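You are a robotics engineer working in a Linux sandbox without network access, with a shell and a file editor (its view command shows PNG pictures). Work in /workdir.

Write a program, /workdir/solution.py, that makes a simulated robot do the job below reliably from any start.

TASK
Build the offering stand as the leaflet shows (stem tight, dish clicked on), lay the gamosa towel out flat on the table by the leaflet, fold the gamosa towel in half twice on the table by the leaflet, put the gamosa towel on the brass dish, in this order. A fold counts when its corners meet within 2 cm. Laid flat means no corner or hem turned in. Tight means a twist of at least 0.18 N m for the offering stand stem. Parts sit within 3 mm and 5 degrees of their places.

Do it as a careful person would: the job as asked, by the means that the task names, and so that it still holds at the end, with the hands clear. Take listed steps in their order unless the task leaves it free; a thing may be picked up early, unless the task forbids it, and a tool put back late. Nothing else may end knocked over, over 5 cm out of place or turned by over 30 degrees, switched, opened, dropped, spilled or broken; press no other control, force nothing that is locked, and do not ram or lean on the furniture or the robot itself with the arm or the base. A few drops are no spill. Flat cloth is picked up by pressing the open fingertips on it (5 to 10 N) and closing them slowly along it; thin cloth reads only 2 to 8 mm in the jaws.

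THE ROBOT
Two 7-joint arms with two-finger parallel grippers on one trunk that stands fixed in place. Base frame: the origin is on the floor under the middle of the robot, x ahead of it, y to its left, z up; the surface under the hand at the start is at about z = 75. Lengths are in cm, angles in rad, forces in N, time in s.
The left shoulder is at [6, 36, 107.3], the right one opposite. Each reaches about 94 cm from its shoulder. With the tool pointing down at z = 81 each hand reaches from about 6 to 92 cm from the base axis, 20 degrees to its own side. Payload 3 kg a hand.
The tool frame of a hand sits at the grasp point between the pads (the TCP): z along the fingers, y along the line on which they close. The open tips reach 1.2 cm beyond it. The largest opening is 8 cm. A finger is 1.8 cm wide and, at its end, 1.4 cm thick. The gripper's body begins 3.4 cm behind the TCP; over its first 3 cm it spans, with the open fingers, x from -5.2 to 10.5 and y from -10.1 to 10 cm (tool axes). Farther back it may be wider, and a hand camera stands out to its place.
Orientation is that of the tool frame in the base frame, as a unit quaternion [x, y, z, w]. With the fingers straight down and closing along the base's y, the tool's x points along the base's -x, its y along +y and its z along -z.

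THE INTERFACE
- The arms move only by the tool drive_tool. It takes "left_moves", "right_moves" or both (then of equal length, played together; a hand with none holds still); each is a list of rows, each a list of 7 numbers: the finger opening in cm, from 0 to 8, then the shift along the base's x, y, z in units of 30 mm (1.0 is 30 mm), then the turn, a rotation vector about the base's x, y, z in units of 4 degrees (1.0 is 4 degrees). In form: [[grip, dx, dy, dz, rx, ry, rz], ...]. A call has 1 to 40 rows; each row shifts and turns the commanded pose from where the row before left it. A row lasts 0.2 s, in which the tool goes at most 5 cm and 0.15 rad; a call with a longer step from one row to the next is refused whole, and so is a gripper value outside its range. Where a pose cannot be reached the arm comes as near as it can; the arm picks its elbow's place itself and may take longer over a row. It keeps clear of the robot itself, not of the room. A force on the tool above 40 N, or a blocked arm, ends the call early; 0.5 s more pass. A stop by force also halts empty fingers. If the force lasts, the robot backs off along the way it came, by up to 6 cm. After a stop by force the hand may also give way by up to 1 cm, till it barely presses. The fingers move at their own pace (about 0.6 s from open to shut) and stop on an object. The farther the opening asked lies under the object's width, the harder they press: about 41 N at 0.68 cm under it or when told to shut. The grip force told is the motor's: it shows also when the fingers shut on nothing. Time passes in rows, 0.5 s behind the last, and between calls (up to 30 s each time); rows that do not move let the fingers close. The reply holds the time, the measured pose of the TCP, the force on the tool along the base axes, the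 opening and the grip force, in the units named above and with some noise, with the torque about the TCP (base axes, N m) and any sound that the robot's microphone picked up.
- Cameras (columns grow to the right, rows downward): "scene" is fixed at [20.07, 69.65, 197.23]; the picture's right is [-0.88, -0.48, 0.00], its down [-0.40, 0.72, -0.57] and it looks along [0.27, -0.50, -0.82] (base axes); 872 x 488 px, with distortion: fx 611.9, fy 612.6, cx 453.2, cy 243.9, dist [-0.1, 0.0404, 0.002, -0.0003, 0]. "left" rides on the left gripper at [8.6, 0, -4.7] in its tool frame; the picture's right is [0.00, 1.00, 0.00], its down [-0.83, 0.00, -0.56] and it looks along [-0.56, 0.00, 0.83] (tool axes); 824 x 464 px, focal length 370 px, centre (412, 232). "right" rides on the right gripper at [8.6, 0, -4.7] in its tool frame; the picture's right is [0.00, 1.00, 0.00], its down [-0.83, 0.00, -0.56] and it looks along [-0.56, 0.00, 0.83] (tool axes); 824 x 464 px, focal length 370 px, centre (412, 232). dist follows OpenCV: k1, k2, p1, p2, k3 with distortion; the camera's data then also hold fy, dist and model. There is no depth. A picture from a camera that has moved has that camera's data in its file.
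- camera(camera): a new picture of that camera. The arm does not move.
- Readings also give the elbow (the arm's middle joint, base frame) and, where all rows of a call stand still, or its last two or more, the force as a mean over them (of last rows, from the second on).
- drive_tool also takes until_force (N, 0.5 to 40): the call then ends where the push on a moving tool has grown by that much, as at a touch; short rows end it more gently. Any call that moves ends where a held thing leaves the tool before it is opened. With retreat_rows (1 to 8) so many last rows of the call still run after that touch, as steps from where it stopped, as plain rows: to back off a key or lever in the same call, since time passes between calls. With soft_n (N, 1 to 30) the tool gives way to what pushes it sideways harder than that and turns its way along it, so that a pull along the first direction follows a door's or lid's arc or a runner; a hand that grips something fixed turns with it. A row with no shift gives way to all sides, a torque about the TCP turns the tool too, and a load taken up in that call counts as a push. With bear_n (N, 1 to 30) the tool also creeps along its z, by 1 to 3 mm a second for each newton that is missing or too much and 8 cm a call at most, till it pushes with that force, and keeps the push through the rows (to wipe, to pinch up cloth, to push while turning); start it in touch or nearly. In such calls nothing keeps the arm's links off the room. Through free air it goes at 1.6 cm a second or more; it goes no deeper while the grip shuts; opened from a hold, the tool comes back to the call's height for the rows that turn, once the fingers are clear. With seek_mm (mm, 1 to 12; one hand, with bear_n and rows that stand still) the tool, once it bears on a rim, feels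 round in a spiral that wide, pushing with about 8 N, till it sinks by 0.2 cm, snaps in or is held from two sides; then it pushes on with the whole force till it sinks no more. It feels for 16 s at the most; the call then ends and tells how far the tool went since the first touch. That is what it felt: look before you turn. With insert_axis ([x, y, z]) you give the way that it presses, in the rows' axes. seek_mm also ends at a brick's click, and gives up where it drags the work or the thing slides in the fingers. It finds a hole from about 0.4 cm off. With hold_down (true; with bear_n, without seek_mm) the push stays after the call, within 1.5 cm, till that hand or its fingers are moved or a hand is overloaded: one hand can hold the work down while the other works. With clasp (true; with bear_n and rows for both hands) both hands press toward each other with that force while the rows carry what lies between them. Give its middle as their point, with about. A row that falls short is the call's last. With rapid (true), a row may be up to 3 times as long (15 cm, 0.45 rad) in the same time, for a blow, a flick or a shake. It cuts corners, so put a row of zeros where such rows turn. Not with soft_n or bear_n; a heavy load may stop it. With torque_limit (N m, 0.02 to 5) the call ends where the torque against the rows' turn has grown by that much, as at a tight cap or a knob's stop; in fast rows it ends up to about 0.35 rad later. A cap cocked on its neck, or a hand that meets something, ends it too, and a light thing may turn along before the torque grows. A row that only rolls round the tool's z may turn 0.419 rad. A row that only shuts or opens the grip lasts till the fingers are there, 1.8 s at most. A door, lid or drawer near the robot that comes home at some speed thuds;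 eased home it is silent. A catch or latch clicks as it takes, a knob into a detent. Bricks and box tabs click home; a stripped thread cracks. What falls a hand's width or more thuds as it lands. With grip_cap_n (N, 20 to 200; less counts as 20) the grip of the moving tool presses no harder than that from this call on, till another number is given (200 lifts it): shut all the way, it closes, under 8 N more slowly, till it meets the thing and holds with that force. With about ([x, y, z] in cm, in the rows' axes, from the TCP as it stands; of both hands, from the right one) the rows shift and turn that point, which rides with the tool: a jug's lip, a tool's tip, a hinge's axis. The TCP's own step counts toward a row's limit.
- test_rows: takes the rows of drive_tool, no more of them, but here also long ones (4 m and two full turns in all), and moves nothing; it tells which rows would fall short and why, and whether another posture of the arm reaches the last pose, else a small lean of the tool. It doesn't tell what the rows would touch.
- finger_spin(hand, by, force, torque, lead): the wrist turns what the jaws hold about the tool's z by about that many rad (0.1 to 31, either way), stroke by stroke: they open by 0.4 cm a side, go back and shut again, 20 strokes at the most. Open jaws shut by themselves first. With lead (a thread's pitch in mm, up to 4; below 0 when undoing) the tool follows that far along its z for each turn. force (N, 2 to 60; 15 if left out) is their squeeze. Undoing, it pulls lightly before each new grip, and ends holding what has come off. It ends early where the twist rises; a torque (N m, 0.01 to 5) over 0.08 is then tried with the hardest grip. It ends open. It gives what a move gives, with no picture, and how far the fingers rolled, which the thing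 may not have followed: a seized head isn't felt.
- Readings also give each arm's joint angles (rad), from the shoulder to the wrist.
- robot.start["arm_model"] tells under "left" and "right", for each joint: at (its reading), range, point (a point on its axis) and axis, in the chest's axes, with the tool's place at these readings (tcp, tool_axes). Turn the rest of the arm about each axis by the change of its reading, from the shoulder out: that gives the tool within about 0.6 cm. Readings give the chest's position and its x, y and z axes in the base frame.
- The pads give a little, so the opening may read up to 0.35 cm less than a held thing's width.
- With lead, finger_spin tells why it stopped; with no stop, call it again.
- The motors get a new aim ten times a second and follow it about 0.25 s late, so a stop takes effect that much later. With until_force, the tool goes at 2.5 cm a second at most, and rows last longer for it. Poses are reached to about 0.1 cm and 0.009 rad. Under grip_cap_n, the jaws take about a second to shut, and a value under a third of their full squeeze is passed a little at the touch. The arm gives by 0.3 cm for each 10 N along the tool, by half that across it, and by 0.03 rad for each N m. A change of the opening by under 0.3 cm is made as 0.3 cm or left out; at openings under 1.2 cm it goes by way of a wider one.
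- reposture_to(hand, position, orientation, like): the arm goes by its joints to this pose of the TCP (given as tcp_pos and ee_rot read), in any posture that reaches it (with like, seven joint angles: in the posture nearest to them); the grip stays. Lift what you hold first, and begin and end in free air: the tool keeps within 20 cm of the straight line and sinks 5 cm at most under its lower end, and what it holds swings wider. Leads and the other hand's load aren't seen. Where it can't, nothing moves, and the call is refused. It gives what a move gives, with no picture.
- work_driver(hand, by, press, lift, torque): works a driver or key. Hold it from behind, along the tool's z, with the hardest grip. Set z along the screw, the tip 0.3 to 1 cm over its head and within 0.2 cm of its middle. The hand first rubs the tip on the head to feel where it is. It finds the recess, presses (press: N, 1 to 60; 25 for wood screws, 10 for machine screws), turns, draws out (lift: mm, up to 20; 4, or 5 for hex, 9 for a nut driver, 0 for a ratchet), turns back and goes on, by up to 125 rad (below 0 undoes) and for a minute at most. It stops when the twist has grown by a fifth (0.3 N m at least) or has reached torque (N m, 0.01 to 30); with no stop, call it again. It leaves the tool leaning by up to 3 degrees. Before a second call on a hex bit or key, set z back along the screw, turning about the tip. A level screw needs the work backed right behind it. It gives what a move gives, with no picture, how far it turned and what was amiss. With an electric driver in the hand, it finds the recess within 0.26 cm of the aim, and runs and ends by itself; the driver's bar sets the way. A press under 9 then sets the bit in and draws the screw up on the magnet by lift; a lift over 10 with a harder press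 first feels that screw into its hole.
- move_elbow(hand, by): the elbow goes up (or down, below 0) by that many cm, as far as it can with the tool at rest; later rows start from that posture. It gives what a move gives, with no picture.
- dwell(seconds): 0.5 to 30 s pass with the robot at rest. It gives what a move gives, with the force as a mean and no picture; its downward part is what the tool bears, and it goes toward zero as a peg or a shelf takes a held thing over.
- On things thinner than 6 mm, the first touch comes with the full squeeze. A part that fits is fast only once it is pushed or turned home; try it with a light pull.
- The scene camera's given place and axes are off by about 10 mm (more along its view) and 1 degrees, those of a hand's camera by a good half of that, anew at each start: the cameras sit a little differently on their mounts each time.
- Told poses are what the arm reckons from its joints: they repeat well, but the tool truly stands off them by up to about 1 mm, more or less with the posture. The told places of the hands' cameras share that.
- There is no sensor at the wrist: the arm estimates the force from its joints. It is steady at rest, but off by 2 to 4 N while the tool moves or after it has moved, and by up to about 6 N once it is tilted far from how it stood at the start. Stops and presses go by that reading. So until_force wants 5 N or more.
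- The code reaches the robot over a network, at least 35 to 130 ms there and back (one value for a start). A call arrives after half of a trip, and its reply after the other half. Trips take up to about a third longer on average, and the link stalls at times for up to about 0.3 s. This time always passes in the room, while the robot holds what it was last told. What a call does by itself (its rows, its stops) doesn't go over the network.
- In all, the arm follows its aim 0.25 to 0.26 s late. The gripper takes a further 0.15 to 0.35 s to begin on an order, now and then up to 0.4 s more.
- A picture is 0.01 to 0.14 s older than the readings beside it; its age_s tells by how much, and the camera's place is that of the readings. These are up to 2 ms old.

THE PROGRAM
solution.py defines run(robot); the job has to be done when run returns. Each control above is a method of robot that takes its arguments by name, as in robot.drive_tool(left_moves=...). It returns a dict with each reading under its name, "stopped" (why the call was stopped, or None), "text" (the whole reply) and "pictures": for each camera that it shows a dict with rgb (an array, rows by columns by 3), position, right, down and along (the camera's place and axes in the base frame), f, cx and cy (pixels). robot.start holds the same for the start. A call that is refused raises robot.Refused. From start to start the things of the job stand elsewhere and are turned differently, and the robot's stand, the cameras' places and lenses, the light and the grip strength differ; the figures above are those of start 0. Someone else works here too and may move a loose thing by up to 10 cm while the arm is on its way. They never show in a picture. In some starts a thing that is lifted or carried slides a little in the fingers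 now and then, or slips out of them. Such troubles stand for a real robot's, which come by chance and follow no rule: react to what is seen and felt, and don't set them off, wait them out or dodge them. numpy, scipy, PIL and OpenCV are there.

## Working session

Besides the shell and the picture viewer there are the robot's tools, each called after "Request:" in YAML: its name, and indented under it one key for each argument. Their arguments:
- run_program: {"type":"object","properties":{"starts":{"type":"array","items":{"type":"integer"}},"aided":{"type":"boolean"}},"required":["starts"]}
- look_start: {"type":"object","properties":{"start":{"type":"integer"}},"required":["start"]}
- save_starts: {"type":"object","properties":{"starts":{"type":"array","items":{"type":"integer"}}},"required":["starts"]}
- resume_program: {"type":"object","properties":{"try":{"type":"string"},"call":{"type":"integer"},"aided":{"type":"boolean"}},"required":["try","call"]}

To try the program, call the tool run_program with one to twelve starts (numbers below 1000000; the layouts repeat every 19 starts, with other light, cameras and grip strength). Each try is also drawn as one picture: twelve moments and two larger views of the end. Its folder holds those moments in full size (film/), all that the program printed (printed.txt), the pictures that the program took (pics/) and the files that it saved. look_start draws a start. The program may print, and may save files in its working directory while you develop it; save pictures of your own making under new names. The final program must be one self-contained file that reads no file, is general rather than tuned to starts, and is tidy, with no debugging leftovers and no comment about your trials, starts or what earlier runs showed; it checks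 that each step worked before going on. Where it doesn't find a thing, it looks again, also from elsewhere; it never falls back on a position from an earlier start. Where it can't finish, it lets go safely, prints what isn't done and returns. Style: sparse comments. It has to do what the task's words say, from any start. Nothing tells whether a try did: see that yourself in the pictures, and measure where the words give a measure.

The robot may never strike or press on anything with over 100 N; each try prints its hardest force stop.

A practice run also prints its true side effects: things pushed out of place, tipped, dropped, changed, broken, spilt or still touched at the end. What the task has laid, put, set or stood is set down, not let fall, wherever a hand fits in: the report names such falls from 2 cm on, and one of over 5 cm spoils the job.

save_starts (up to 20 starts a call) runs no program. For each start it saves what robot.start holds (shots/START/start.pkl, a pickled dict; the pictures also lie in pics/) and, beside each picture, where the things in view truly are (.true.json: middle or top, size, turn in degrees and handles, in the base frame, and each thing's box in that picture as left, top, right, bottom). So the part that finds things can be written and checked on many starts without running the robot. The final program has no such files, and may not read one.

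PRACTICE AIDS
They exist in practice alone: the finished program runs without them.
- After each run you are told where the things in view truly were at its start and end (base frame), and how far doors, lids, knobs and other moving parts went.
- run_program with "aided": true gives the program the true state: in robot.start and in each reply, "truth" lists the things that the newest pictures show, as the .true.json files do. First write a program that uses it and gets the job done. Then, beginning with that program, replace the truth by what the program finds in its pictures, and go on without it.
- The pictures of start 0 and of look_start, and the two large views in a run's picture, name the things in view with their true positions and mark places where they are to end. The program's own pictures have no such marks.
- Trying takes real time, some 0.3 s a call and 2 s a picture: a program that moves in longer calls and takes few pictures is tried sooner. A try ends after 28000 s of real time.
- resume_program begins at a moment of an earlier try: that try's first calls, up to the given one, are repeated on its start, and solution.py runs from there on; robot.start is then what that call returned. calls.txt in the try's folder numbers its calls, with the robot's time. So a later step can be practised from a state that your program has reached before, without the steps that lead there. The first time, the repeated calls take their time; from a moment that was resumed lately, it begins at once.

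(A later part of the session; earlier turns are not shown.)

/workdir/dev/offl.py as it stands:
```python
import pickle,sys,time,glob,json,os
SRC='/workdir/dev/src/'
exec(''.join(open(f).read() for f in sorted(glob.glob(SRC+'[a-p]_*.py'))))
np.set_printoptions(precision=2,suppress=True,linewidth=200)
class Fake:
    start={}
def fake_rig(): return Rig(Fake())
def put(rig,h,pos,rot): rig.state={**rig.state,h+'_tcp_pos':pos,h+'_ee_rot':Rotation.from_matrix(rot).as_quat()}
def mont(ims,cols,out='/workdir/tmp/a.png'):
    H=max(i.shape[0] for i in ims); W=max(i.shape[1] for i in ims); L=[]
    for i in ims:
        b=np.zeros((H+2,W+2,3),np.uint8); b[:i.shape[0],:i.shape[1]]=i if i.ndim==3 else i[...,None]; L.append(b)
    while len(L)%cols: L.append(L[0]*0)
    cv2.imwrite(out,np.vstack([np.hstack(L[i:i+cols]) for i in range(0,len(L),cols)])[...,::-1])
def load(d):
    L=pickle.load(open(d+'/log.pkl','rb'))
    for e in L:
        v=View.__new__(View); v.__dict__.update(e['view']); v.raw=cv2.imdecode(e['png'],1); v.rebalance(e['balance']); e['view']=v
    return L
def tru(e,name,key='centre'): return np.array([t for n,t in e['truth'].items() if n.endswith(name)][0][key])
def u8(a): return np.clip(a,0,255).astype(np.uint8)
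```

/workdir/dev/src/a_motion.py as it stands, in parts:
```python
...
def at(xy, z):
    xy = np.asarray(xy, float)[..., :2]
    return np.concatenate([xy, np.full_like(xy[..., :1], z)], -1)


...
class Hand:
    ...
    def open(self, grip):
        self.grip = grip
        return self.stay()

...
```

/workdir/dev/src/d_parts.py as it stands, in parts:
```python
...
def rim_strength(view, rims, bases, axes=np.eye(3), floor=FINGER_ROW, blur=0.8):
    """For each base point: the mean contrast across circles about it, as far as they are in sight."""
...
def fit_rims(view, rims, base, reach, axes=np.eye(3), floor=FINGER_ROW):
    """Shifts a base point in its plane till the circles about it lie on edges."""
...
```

View /workdir/tmp/a.png

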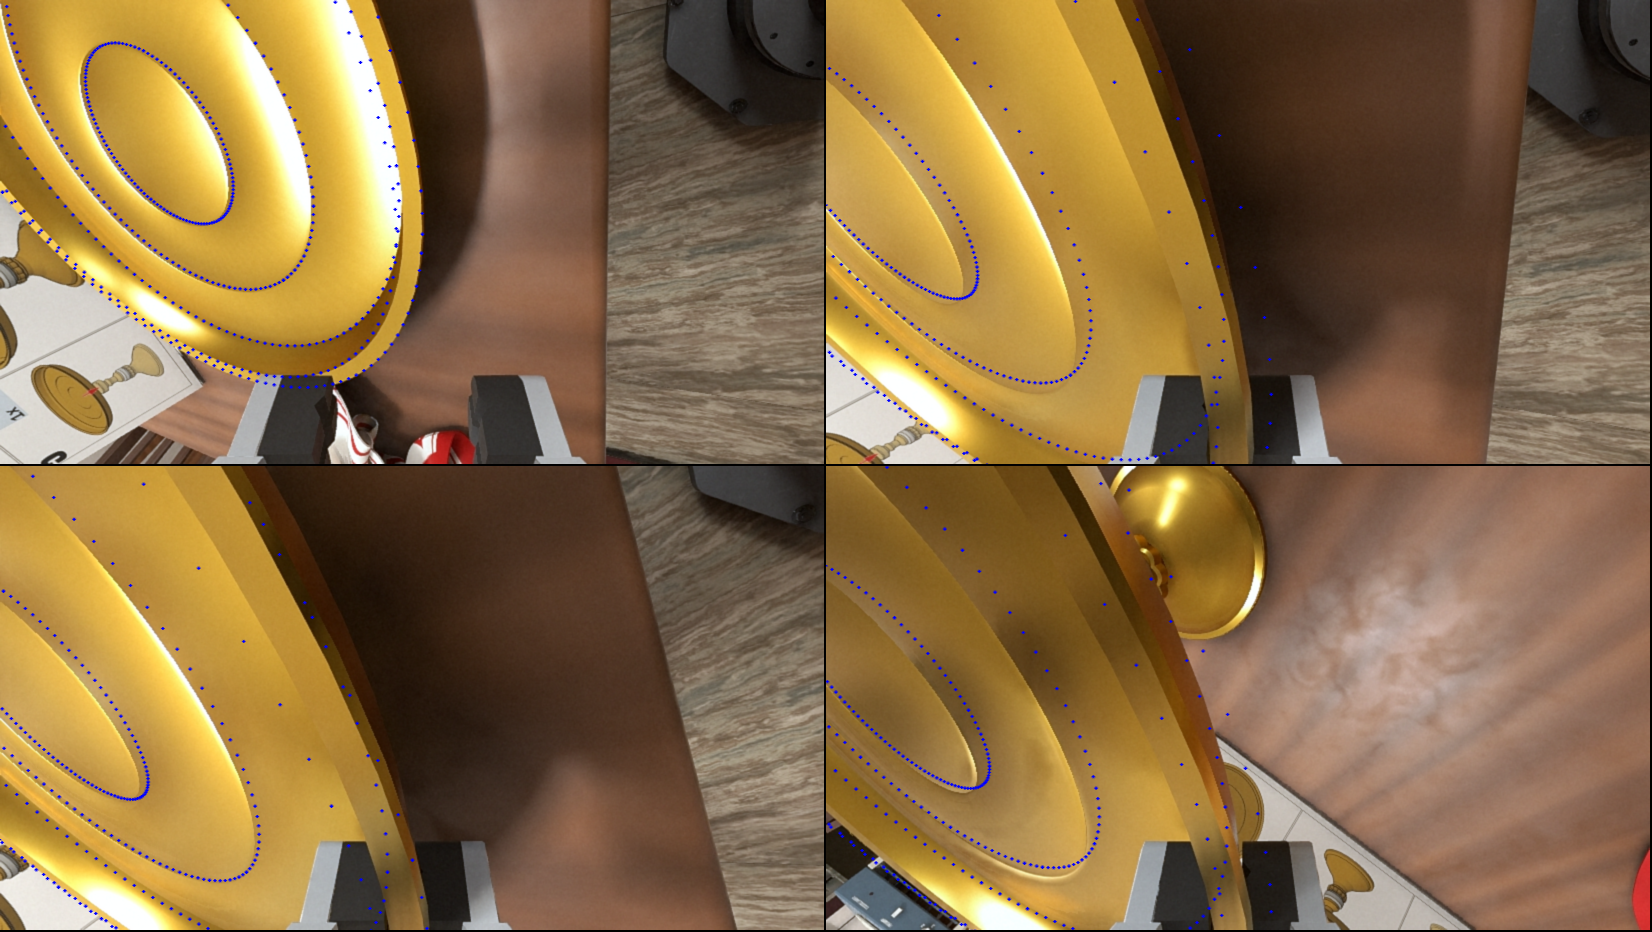

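```bash
cd /workdir/dev; cat > t_dish2.py <<'EOF'
exec(open('offl.py').read())
# joint (r,z) fit using overhead-derived centre and the following oblique pre-grasp view
R=[(16.26,3.45),(15.26,3.5),(9.9,1.2),(4.95,1.15)]
prs=[]
for d in ('../runs/049_start103','../runs/049_start114'):
    L=load(d)
    for a,b in zip(L,L[1:]):
        if b['by'][0]=='place_dish' and b['grip']>0 and a['by'][1]=='find':
            c,s=fit_rims(a['view'],R,at(tru(a,'dish'),75),.7); prs.append((a['view'],b['view'],c))
print(len(prs))
for r0,z0 in R+[(14.5,1.6)]:
    best=[]
    for r in np.arange(r0-.3,r0+.3,.03):
        for z in np.arange(z0-.5,z0+.5,.04):
            best.append((np.mean([rim_strength(v,[(r,z)],c[None],floor=370)[0] for a,b,c in prs for v in (a,b)]),r,z))
    print(np.array(max(best)))
EOF
python3 t_dish2.py
```

```text
6
[ 0.91 16.26  3.51]
[ 0.86 15.41  3.32]
[0.89 9.9  1.38]
[0.84 4.92 1.41]
[ 0.8  14.53  1.5 ]
```

```bash
cd /workdir; ls; ls dev dev/src; wc -l dev/src/*
```

```text
__pycache__
dev
pics
runs
shots
solution.py
start0
tmp
dev:
base0.py
build.sh
crop.py
e1.py
e10.py
e11.py
e12.py
e13.py
e14.py
e15.py
e16.py
e17.py
e18.py
e19.py
e2.py
e20.py
e21.py
e22.py
e23.py
e24.py
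e25.py
e26.py
e27.py
e28.py
e29.py
e3.py
e30.py
e31.py
e32.py
e33.py
e34.py
e35.py
e36.py
e4.py
e5.py
e6.py
e7.py
e8.py
e9.py
last.sh
mont.py
offl.py
src
t_ba.py
t_cal.py
t_cls.py
t_col.py
t_dish.py
t_dish2.py
t_fing.py
t_parts.py
t_rz.py
t_st.py
t_tab.py
x_collect.py
x_hook.py
x_stand.py
x_survey_old.py

dev/src:
a_motion.py
b_view.py
c_survey.py
d_parts.py
e_stand.py
  268 dev/src/a_motion.py
  160 dev/src/b_view.py
   34 dev/src/c_survey.py
  114 dev/src/d_parts.py
  386 dev/src/e_stand.py
  962 total
```

```bash
cd /workdir/dev; cat src/a_motion.py src/b_view.py src/c_survey.py
```

```text
"""Builds the offering stand, lays the gamosa flat, folds it twice and puts it on the dish.

After a first survey everything is reckoned in the table's frame: the origin lies under the middle
of its near edge, x points to the leaflet, y to the left. Lengths are in cm.
"""
import itertools
import math
from math import radians as rad

import cv2
import numpy as np
from scipy.optimize import least_squares, minimize
from scipy.spatial.transform import Rotation

TABLE = 75.0
HALF_WIDTH = 42.0
LEAFLET = 37.8
TIP = 1.23
CAMERA_AT = np.array([8.6, 0.0, -4.7])
CAMERA_LEAN = rad(34.2)
PAD_CORNER = np.array([0.9, 4.92, 0.92])
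FINGER_ROW = 320
UP = np.array([0.0, 0.0, 1.0])
DOWN = np.diag([-1.0, 1.0, -1.0])


class Trouble(Exception):
    """A step did not work out and may be tried again."""


class Stuck(Exception):
    """The job cannot go on."""


def norm(v):
    return float(np.linalg.norm(v))


def unit(v):
    return np.asarray(v, float) / max(norm(v), 1e-9)


def at(xy, z):
    xy = np.asarray(xy, float)[..., :2]
    return np.concatenate([xy, np.full_like(xy[..., :1], z)], -1)


def heading(angle):
    return np.stack([np.cos(angle), np.sin(angle)], -1)


def around(count):
    return heading(np.arange(count) * math.tau / count)


def angle_of(v):
    return math.atan2(v[1], v[0])


def left_of(v):
    return np.array([-v[1], v[0]])


def wrap(angle, near=0.0):
    return near + (angle - near + math.pi) % math.tau - math.pi


def turned(vector):
    return Rotation.from_rotvec(vector).as_matrix()


def grid(low, high, step):
    return np.stack(np.meshgrid(*(np.arange(a, b + step / 2, step) for a, b in zip(low, high)), indexing='ij'), -1)


def ramp(value, low, high):
    return np.clip((value - low) / (high - low), 0, 1)


class Pose:
    """A TCP place, a yaw (from the camera toward the fingers) and a lean (the level vector, in rad, that the fingers point to)."""

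    def __init__(self, pos, yaw, lean=(0.0, 0.0)):
        self.pos, self.yaw, self.lean = np.array(pos, float), float(yaw), np.array(lean, float)

    @classmethod
    def of(cls, pos, rot, near):
        lean = unit(rot[:2, 2]) * math.acos(np.clip(-rot[2, 2], -1, 1))
        rest = cls(pos, 0, lean).rot.T @ rot
        return cls(pos, wrap(-math.atan2(rest[1, 0], rest[0, 0]), near), lean)

    @property
    def rot(self):
        return turned([self.lean[1], -self.lean[0], 0]) @ turned(UP * self.yaw) @ DOWN

    def to(self, pos):
        return Pose(pos, self.yaw, self.lean)

    def moved(self, shift):
        return self.to(self.pos + shift)

    def level(self, z):
        return self.to(at(self.pos, z))

    def toward(self, other, part):
        return Pose(*(a + (b - a) * part for a, b in
                      ((self.pos, other.pos), (self.yaw, other.yaw), (self.lean, other.lean))))


def viewpoint(eye, yaw, tilt):
    """The pose that puts the hand camera at eye, looking tilt away from straight down toward yaw."""
    pose = Pose(eye, yaw, heading(yaw) * (tilt - CAMERA_LEAN))
    return pose.moved(-pose.rot @ CAMERA_AT)


class Hand:
    def __init__(self, rig, name):
        self.rig, self.name = rig, name
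        self.side = 1 if name == 'left' else -1
        self.grip, self.yaw = 8.0, 0.0
        self.mount, self.balance = np.zeros(6), np.ones(3)

    def reading(self, key):
        return self.rig.state[f'{self.name}_{key}']

    @property
    def pos(self):
        return self.rig.local(self.reading('tcp_pos'))

    @property
    def rot(self):
        return self.rig.axes.T @ Rotation.from_quat(self.reading('ee_rot')).as_matrix()

    @property
    def pose(self):
        return Pose.of(self.pos, self.rot, self.yaw)

    @property
    def gap(self):
        return self.reading('finger_gap')

    @property
    def force(self):
        return self.rig.axes.T @ self.rig.state.get(f'{self.name}_mean force', self.reading('force'))

    @property
    def shoulder(self):
        return self.rig.local([6.0, 36.0 * self.side, 107.3])

    def bearing(self, pos):
        return angle_of(pos[:2] - self.shoulder[:2])

    def easy_yaw(self, pos):
        """The yaw at which the wrist is in the middle of its range."""
        return self.bearing(pos) - self.side * rad(45)

    def stretch(self, pose):
        """How far the wrist is from the shoulder; the arm spans about 72."""
        axis = pose.rot[:, 2]
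        offset = pose.pos - 20.7 * axis - self.shoulder
        return math.hypot(offset @ axis, norm(np.cross(offset, axis)) - 8.8)

    def reaching(self, pose, limit=68.0):
        """The pose, leant away from the shoulder as far as the reach needs."""
        out = heading(self.bearing(pose.pos))
        for extra in np.radians(np.arange(0, 70, 2)):
            leant = Pose(pose.pos, pose.yaw, pose.lean + out * extra)
            if self.stretch(leant) < limit:
                break
        return leant

    def move(self, *way, **options):
        return self.rig.move({self: way}, **options)

    def can(self, *way):
        return self.rig.can({self: way})

    def way_to(self, pose, height):
        now = self.pose
        return now.level(max(now.pos[2], height)), pose.level(max(pose.pos[2], height)), pose

    def settle(self, pose):
        for _ in range(3):
            self.move(pose, step=2)
            if norm(self.pos - pose.pos) < 0.06:
                break

    def touch(self, shift, force=5, step=0.4):
        """Moves until something is felt; tells whether it was."""
        return bool(self.move(self.pose.moved(shift), step=step, until_force=force)['stopped'])

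    def stay(self, rows=1, **options):
        return self.rig.drive({self: [[self.grip] + [0.0] * 6] * rows}, **options)

    def open(self, grip):
        self.grip = grip
        return self.stay()

    def look(self):
        picture = self.rig.call('camera', camera=self.name)['pictures'][self.name]
        return View(picture, self)


class Rig:
    def __init__(self, robot):
        self.robot, self.state = robot, robot.start
        self.origin, self.axes = np.zeros(3), np.eye(3)
        self.left, self.right = self.hands = Hand(self, 'left'), Hand(self, 'right')

    def local(self, point):
        return (np.asarray(point, float) - self.origin) @ self.axes

    def adopt_frame(self, origin, yaw):
        self.origin, self.axes = at(origin, 0), turned(UP * yaw)
        for hand in self.hands:
            hand.yaw -= yaw

    def call(self, control, **arguments):
        try:
            reply = getattr(self.robot, control)(**arguments)
        except self.robot.Refused as refusal:
            raise Trouble(f'{control} was refused: {refusal}')
        if 'left_tcp_pos' in reply:
            self.state = reply
        return reply

    def row(self, grip, a, b):
        spin = Rotation.from_matrix(b.rot @ a.rot.T).as_rotvec(degrees=True)
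        return [float(v) for v in (grip, *self.axes @ (b.pos - a.pos) / 3, *self.axes @ spin / 4)]

    def paths(self, ways, step, turn):
        paths = {hand: [hand.pose] for hand in ways}
        for goals in zip(*ways.values()):
            legs = [(path, path[-1], goal) for path, goal in zip(paths.values(), goals)]
            count = max(math.ceil(max(norm(b.pos - a.pos) / step, (abs(b.yaw - a.yaw) + norm(b.lean - a.lean)) / turn) - 0.01)
                        for _, a, b in legs)
            for path, a, b in legs:
                path += [a.toward(b, (i + 1) / count) for i in range(count)]
        return {hand: path if len(path) > 1 else path * 2 for hand, path in paths.items()}

    def rows(self, paths):
        return {hand: [self.row(hand.grip, a, b) for a, b in zip(path, path[1:])] for hand, path in paths.items()}

    def can(self, ways):
        rows = self.rows(self.paths(ways, 25, 0.7))
        return 'fall short' not in self.call('test_rows', **{f'{hand.name}_moves': rows[hand] for hand in rows})['text']

    def drive(self, rows, **options):
        reply = self.call('drive_tool', **{f'{hand.name}_moves': rows[hand] for hand in rows}, **options)
        stop = reply['stopped'] or ''
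        if 'left the tool' in stop:
            raise Trouble('it slipped out of the fingers')
        if 'passed its limit' in stop or 'blocked' in stop:
            raise Trouble('the arm met something')
        if 'out of reach' in reply['text']:
            raise Trouble('a pose was out of reach')
        return reply

    def move(self, ways, step=4.0, turn=0.14, **options):
        paths = self.paths(ways, step, turn)
        for first in range(0, len(next(iter(paths.values()))) - 1, 40):
            part = {hand: path[first:first + 41] for hand, path in paths.items()}
            for hand, path in part.items():
                hand.yaw = (min(pose.yaw for pose in path) + max(pose.yaw for pose in path)) / 2
            reply = self.drive(self.rows(part), **options)
            if reply['stopped']:
                break
        return reply


class View:
    """A hand camera's picture, with its pose corrected for how the camera sits on its mount."""

    def __init__(self, picture, hand):
        self.raw = np.ascontiguousarray(picture['rgb'], np.uint8)
        self.told_eye = hand.rig.local(picture['position'])
        self.told_axes = hand.rig.axes.T @ np.array([picture[key] for key in ('right', 'down', 'along')], float).T
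        self.focal, self.centre = picture['f'], np.array([picture['cx'], picture['cy']]) - 0.5
        self.remount(hand.mount)
        self.rebalance(hand.balance)

    def remount(self, mount):
        self.eye = self.told_eye + self.told_axes @ mount[:3]
        self.axes = self.told_axes @ turned(mount[3:])

    def rebalance(self, balance):
        self.rgb = cv2.GaussianBlur(np.minimum(self.raw * balance, 255).astype(np.float32), (0, 0), 0.6)

    def pixels(self, points):
        local = (np.asarray(points, float) - self.eye) @ self.axes
        return local[..., :2] / np.maximum(local[..., 2:], 1e-3) * self.focal + self.centre

    def rays(self, pixels):
        flat = (np.asarray(pixels, float) - self.centre) / self.focal
        rays = np.concatenate([flat, np.ones_like(flat[..., :1])], -1) @ self.axes.T
        return rays / np.linalg.norm(rays, axis=-1, keepdims=True)

    def clear(self, pixels, floor=FINGER_ROW):
        """Whether pixels lie in the picture and above the band that the fingers travel in."""
        u, v = pixels[..., 0], pixels[..., 1]
        height, width = self.raw.shape[:2]
        return (u > 2) & (u < width - 3) & (v > 2) & (v < min(floor, height - 3))

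    def colours(self, pixels):
        pixels = pixels.astype(np.float32)
        colours = cv2.remap(self.rgb, pixels.reshape(len(pixels), -1, 2), None, cv2.INTER_LINEAR, borderMode=cv2.BORDER_REPLICATE)
        return colours.reshape(pixels.shape[:-1] + (3,))

    def sample(self, points, floor=FINGER_ROW):
        pixels = self.pixels(points)
        return self.colours(pixels), self.clear(pixels, floor)


def steepest_rise(profile):
    rise = np.maximum(np.diff(profile), 0)
    first = max(rise.argmax() - 2, 0)
    weights = rise[first:first + 5] + 1e-6
    return first + 0.5 + weights @ np.arange(len(weights)) / weights.sum()


def find_pads(views):
    """The outer tip corners of the two open pads in the picture, and the colour of the grey fingers beside them."""
    stack = np.array([view.raw for view in views])
    colour, brightest = stack.mean(0), cv2.GaussianBlur(stack.max((0, 3)).astype(np.float32), (0, 0), 0.8)
    grey = colour.max(2)
    dark = (brightest < 1.5 * np.percentile(brightest[340:], 6) + 12).astype(np.uint8)
    dark[:280] = 0
    count, labels, stats, middles = cv2.connectedComponentsWithStats(cv2.morphologyEx(dark, cv2.MORPH_OPEN, np.ones((9, 9))))
    corners, greys = [], []
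    for side in (-1, 1):
        pad = max(range(1, count), key=lambda i: stats[i, 4] * ((middles[i, 0] - views[0].centre[0]) * side > 0))
        rows, columns = np.nonzero(labels == pad)
        top = int(np.percentile(rows, 2))
        lines = np.arange(top + 8, min(top + 38, rows.max()))
        rough = [side * (side * columns[rows == v]).max() for v in lines]
        edge = np.polyfit(lines, [u + side * (steepest_rise(grey[v, u + side * np.arange(-5, 7)]) - 5)
                                  for u, v in zip(rough, lines)], 1)
        tip = np.median([top + 4 - steepest_rise(grey[top + 4 - np.arange(14), int(np.polyval(edge, top)) - side * i])
                         for i in range(10, 28)])
        corners.append([np.polyval(edge, tip), tip])
        greys += [colour[v, u + side * 9] for u, v in zip(rough, lines)]
    return np.array(corners), np.median(greys, 0)


def match_features(views):
    sift = cv2.SIFT_create(2500, contrastThreshold=0.02)
    features, pairs = [], []
    for view in views:
        points, looks = sift.detectAndCompute(cv2.cvtColor(view.raw[:FINGER_ROW], cv2.COLOR_RGB2GRAY), None)
        features.append((view, np.array([point.pt for point in points]) - 0.25, looks))
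    for (a, pixels_a, looks_a), (b, pixels_b, looks_b) in itertools.combinations(features, 2):
        good = [(best.queryIdx, best.trainIdx) for best, second in cv2.BFMatcher().knnMatch(looks_a, looks_b, k=2)
                if best.distance < 0.8 * second.distance]
        if good and norm(a.told_eye - b.told_eye) > 2:
            first, second = np.array(good).T
            pairs.append((a, b, pixels_a[first], pixels_b[second]))
    return pairs


def calibrate(hand, views):
    """Finds the camera's white balance and its offset on its mount, with the hand still at the last view.

    The offset puts the pads where they are seen and makes the sight lines of matching features meet.
    """
    corners, grey = find_pads(views)
    pads = hand.pos + (PAD_CORNER * [[1, -1, 1], [1, 1, 1]]) @ hand.rot.T
    pairs = match_features(views)

    def misses(mount):
        for view in views:
            view.remount(mount)
        out = []
        for a, b, pixels_a, pixels_b in pairs:
            base, ray_a, ray_b = unit(b.eye - a.eye), a.rays(pixels_a), b.rays(pixels_b)
            plane_a, plane_b = np.cross(base, ray_a), np.cross(base, ray_b)
            out.append((plane_a * ray_b).sum(1) * a.focal / np.sqrt((plane_a ** 2 + plane_b ** 2).sum(1)))
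        return np.concatenate(out)

    def costs(mount):
        seen = misses(mount)[keep] / noise
        return np.concatenate([np.arcsinh(seen) * math.sqrt(60 / max(len(seen), 60)),
                               (views[-1].pixels(pads) - corners).ravel() / 0.7, mount / usual])

    mount, usual = np.zeros(6), np.array([0.5, 0.5, 1.0, 0.01, 0.01, 0.01])
    for gate, noise in ((0, 1.0), (12, 2.0), (4, 0.8), (1.5, 0.4)):
        keep = abs(misses(mount)) < gate
        mount = least_squares(costs, mount, x_scale=usual).x
    hand.mount, hand.balance = mount, grey.max() / grey
    for view in views:
        view.remount(hand.mount)
        view.rebalance(hand.balance)


def chroma(colours):
    """Log ratios of green to red and of blue to green, and the log brightness."""
    logs = np.log(colours + 6)
    return logs[..., 1] - logs[..., 0], logs[..., 2] - logs[..., 1], logs[..., 0]


def find_table(views):
    """The middle of the table's near edge and the table's yaw, from where its wood ends in all views."""
    step = 0.5
    points = grid((-20, -100), (140, 100), step)
    slopes, counts = np.zeros(points.shape, np.float32), np.full(points.shape[:2], 1.5, np.float32)
    for view in views:
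        colours, clear = view.sample(at(points, TABLE))
        green, _, light = chroma(colours)
        wood = cv2.GaussianBlur(0.7 * light - 4 * green, (0, 0), 1)
        clear = cv2.erode(clear.astype(np.uint8), np.ones((5, 5)))
        slopes += np.tanh(np.stack(np.gradient(wood), -1) / 0.1) * clear[..., None]
        counts += clear
    slopes /= counts[..., None]

    def best_at(yaw):
        axes = np.array([heading(yaw), left_of(heading(yaw))])
        places = grid((-10, -110), (130, 110), step) @ axes
        index = ((places - points[0, 0]) / step)[..., ::-1].astype(np.float32)
        ahead, aside = np.moveaxis(cv2.remap(slopes, index, None, cv2.INTER_LINEAR) @ axes.T, -1, 0)
        half, deep = round(HALF_WIDTH / step), round(LEAFLET / step)
        sides = np.roll(cv2.blur(aside, (1, deep)), -deep // 2, 0)
        score = (cv2.blur(ahead, (2 * half, 1)) + 0.5 * (np.roll(sides, half, 1) - np.roll(sides, -half, 1))
                 - 0.3 * np.roll(cv2.blur(ahead, (half, 1)), -deep, 0))
        best = np.unravel_index(score.argmax(), score.shape)
        return float(score[best]), yaw, places[best]

    _, yaw, _ = max(best_at(yaw) for yaw in np.radians(np.arange(-75, 76, 1.5)))
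    score, yaw, origin = max(best_at(yaw + extra) for extra in np.radians(np.arange(-1, 1.1, 0.25)))
    return origin, yaw, score


def survey(rig):
    """Looks round with both hands, calibrates their cameras and takes the table's frame."""
    views = {hand: [] for hand in rig.hands}
    for x, y, z, yaw, tilt in ((42, 22, 116, 35, 30), (32, 22, 125, 0, 20), (52, 22, 122, 0, 8),
                               (48, 42, 118, -50, 30), (62, 38, 120, -95, 20)):
        rig.move({hand: [viewpoint(np.array([x, y * hand.side, z]), rad(yaw) * hand.side, rad(tilt))] for hand in rig.hands})
        for hand in rig.hands:
            views[hand].append(hand.look())
    for hand in rig.hands:
        calibrate(hand, views[hand])
    views = views[rig.left] + views[rig.right]
    origin, yaw, score = find_table(views)
    if score < 0.6:
        raise Trouble('the table was not found')
    rig.adopt_frame(origin, yaw)
    for view in views:
        view.eye, view.axes = rig.local(view.eye), rig.axes.T @ view.axes
    return views


def overhead(hand, place, height, yaw=None, tilt=rad(10)):
    """Brings the camera straight over a place, at a yaw near the given one, and takes a picture."""
    easy = hand.easy_yaw(place)
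    wanted = hand.pose.yaw if yaw is None else yaw
    poses = [viewpoint(at(place, TABLE + height), option, tilt) for option in easy + np.radians(np.arange(-135, 136, 15))]
    poses.sort(key=lambda pose: abs(pose.yaw - wanted) + max(hand.stretch(pose) - 66, 34 - hand.stretch(pose), 0))
    for pose in poses[:8]:
        way = hand.way_to(hand.reaching(pose), pose.pos[2])
        if hand.can(*way):
            hand.move(*way)
            return hand.look()
    raise Trouble('no viewpoint is in reach')
```

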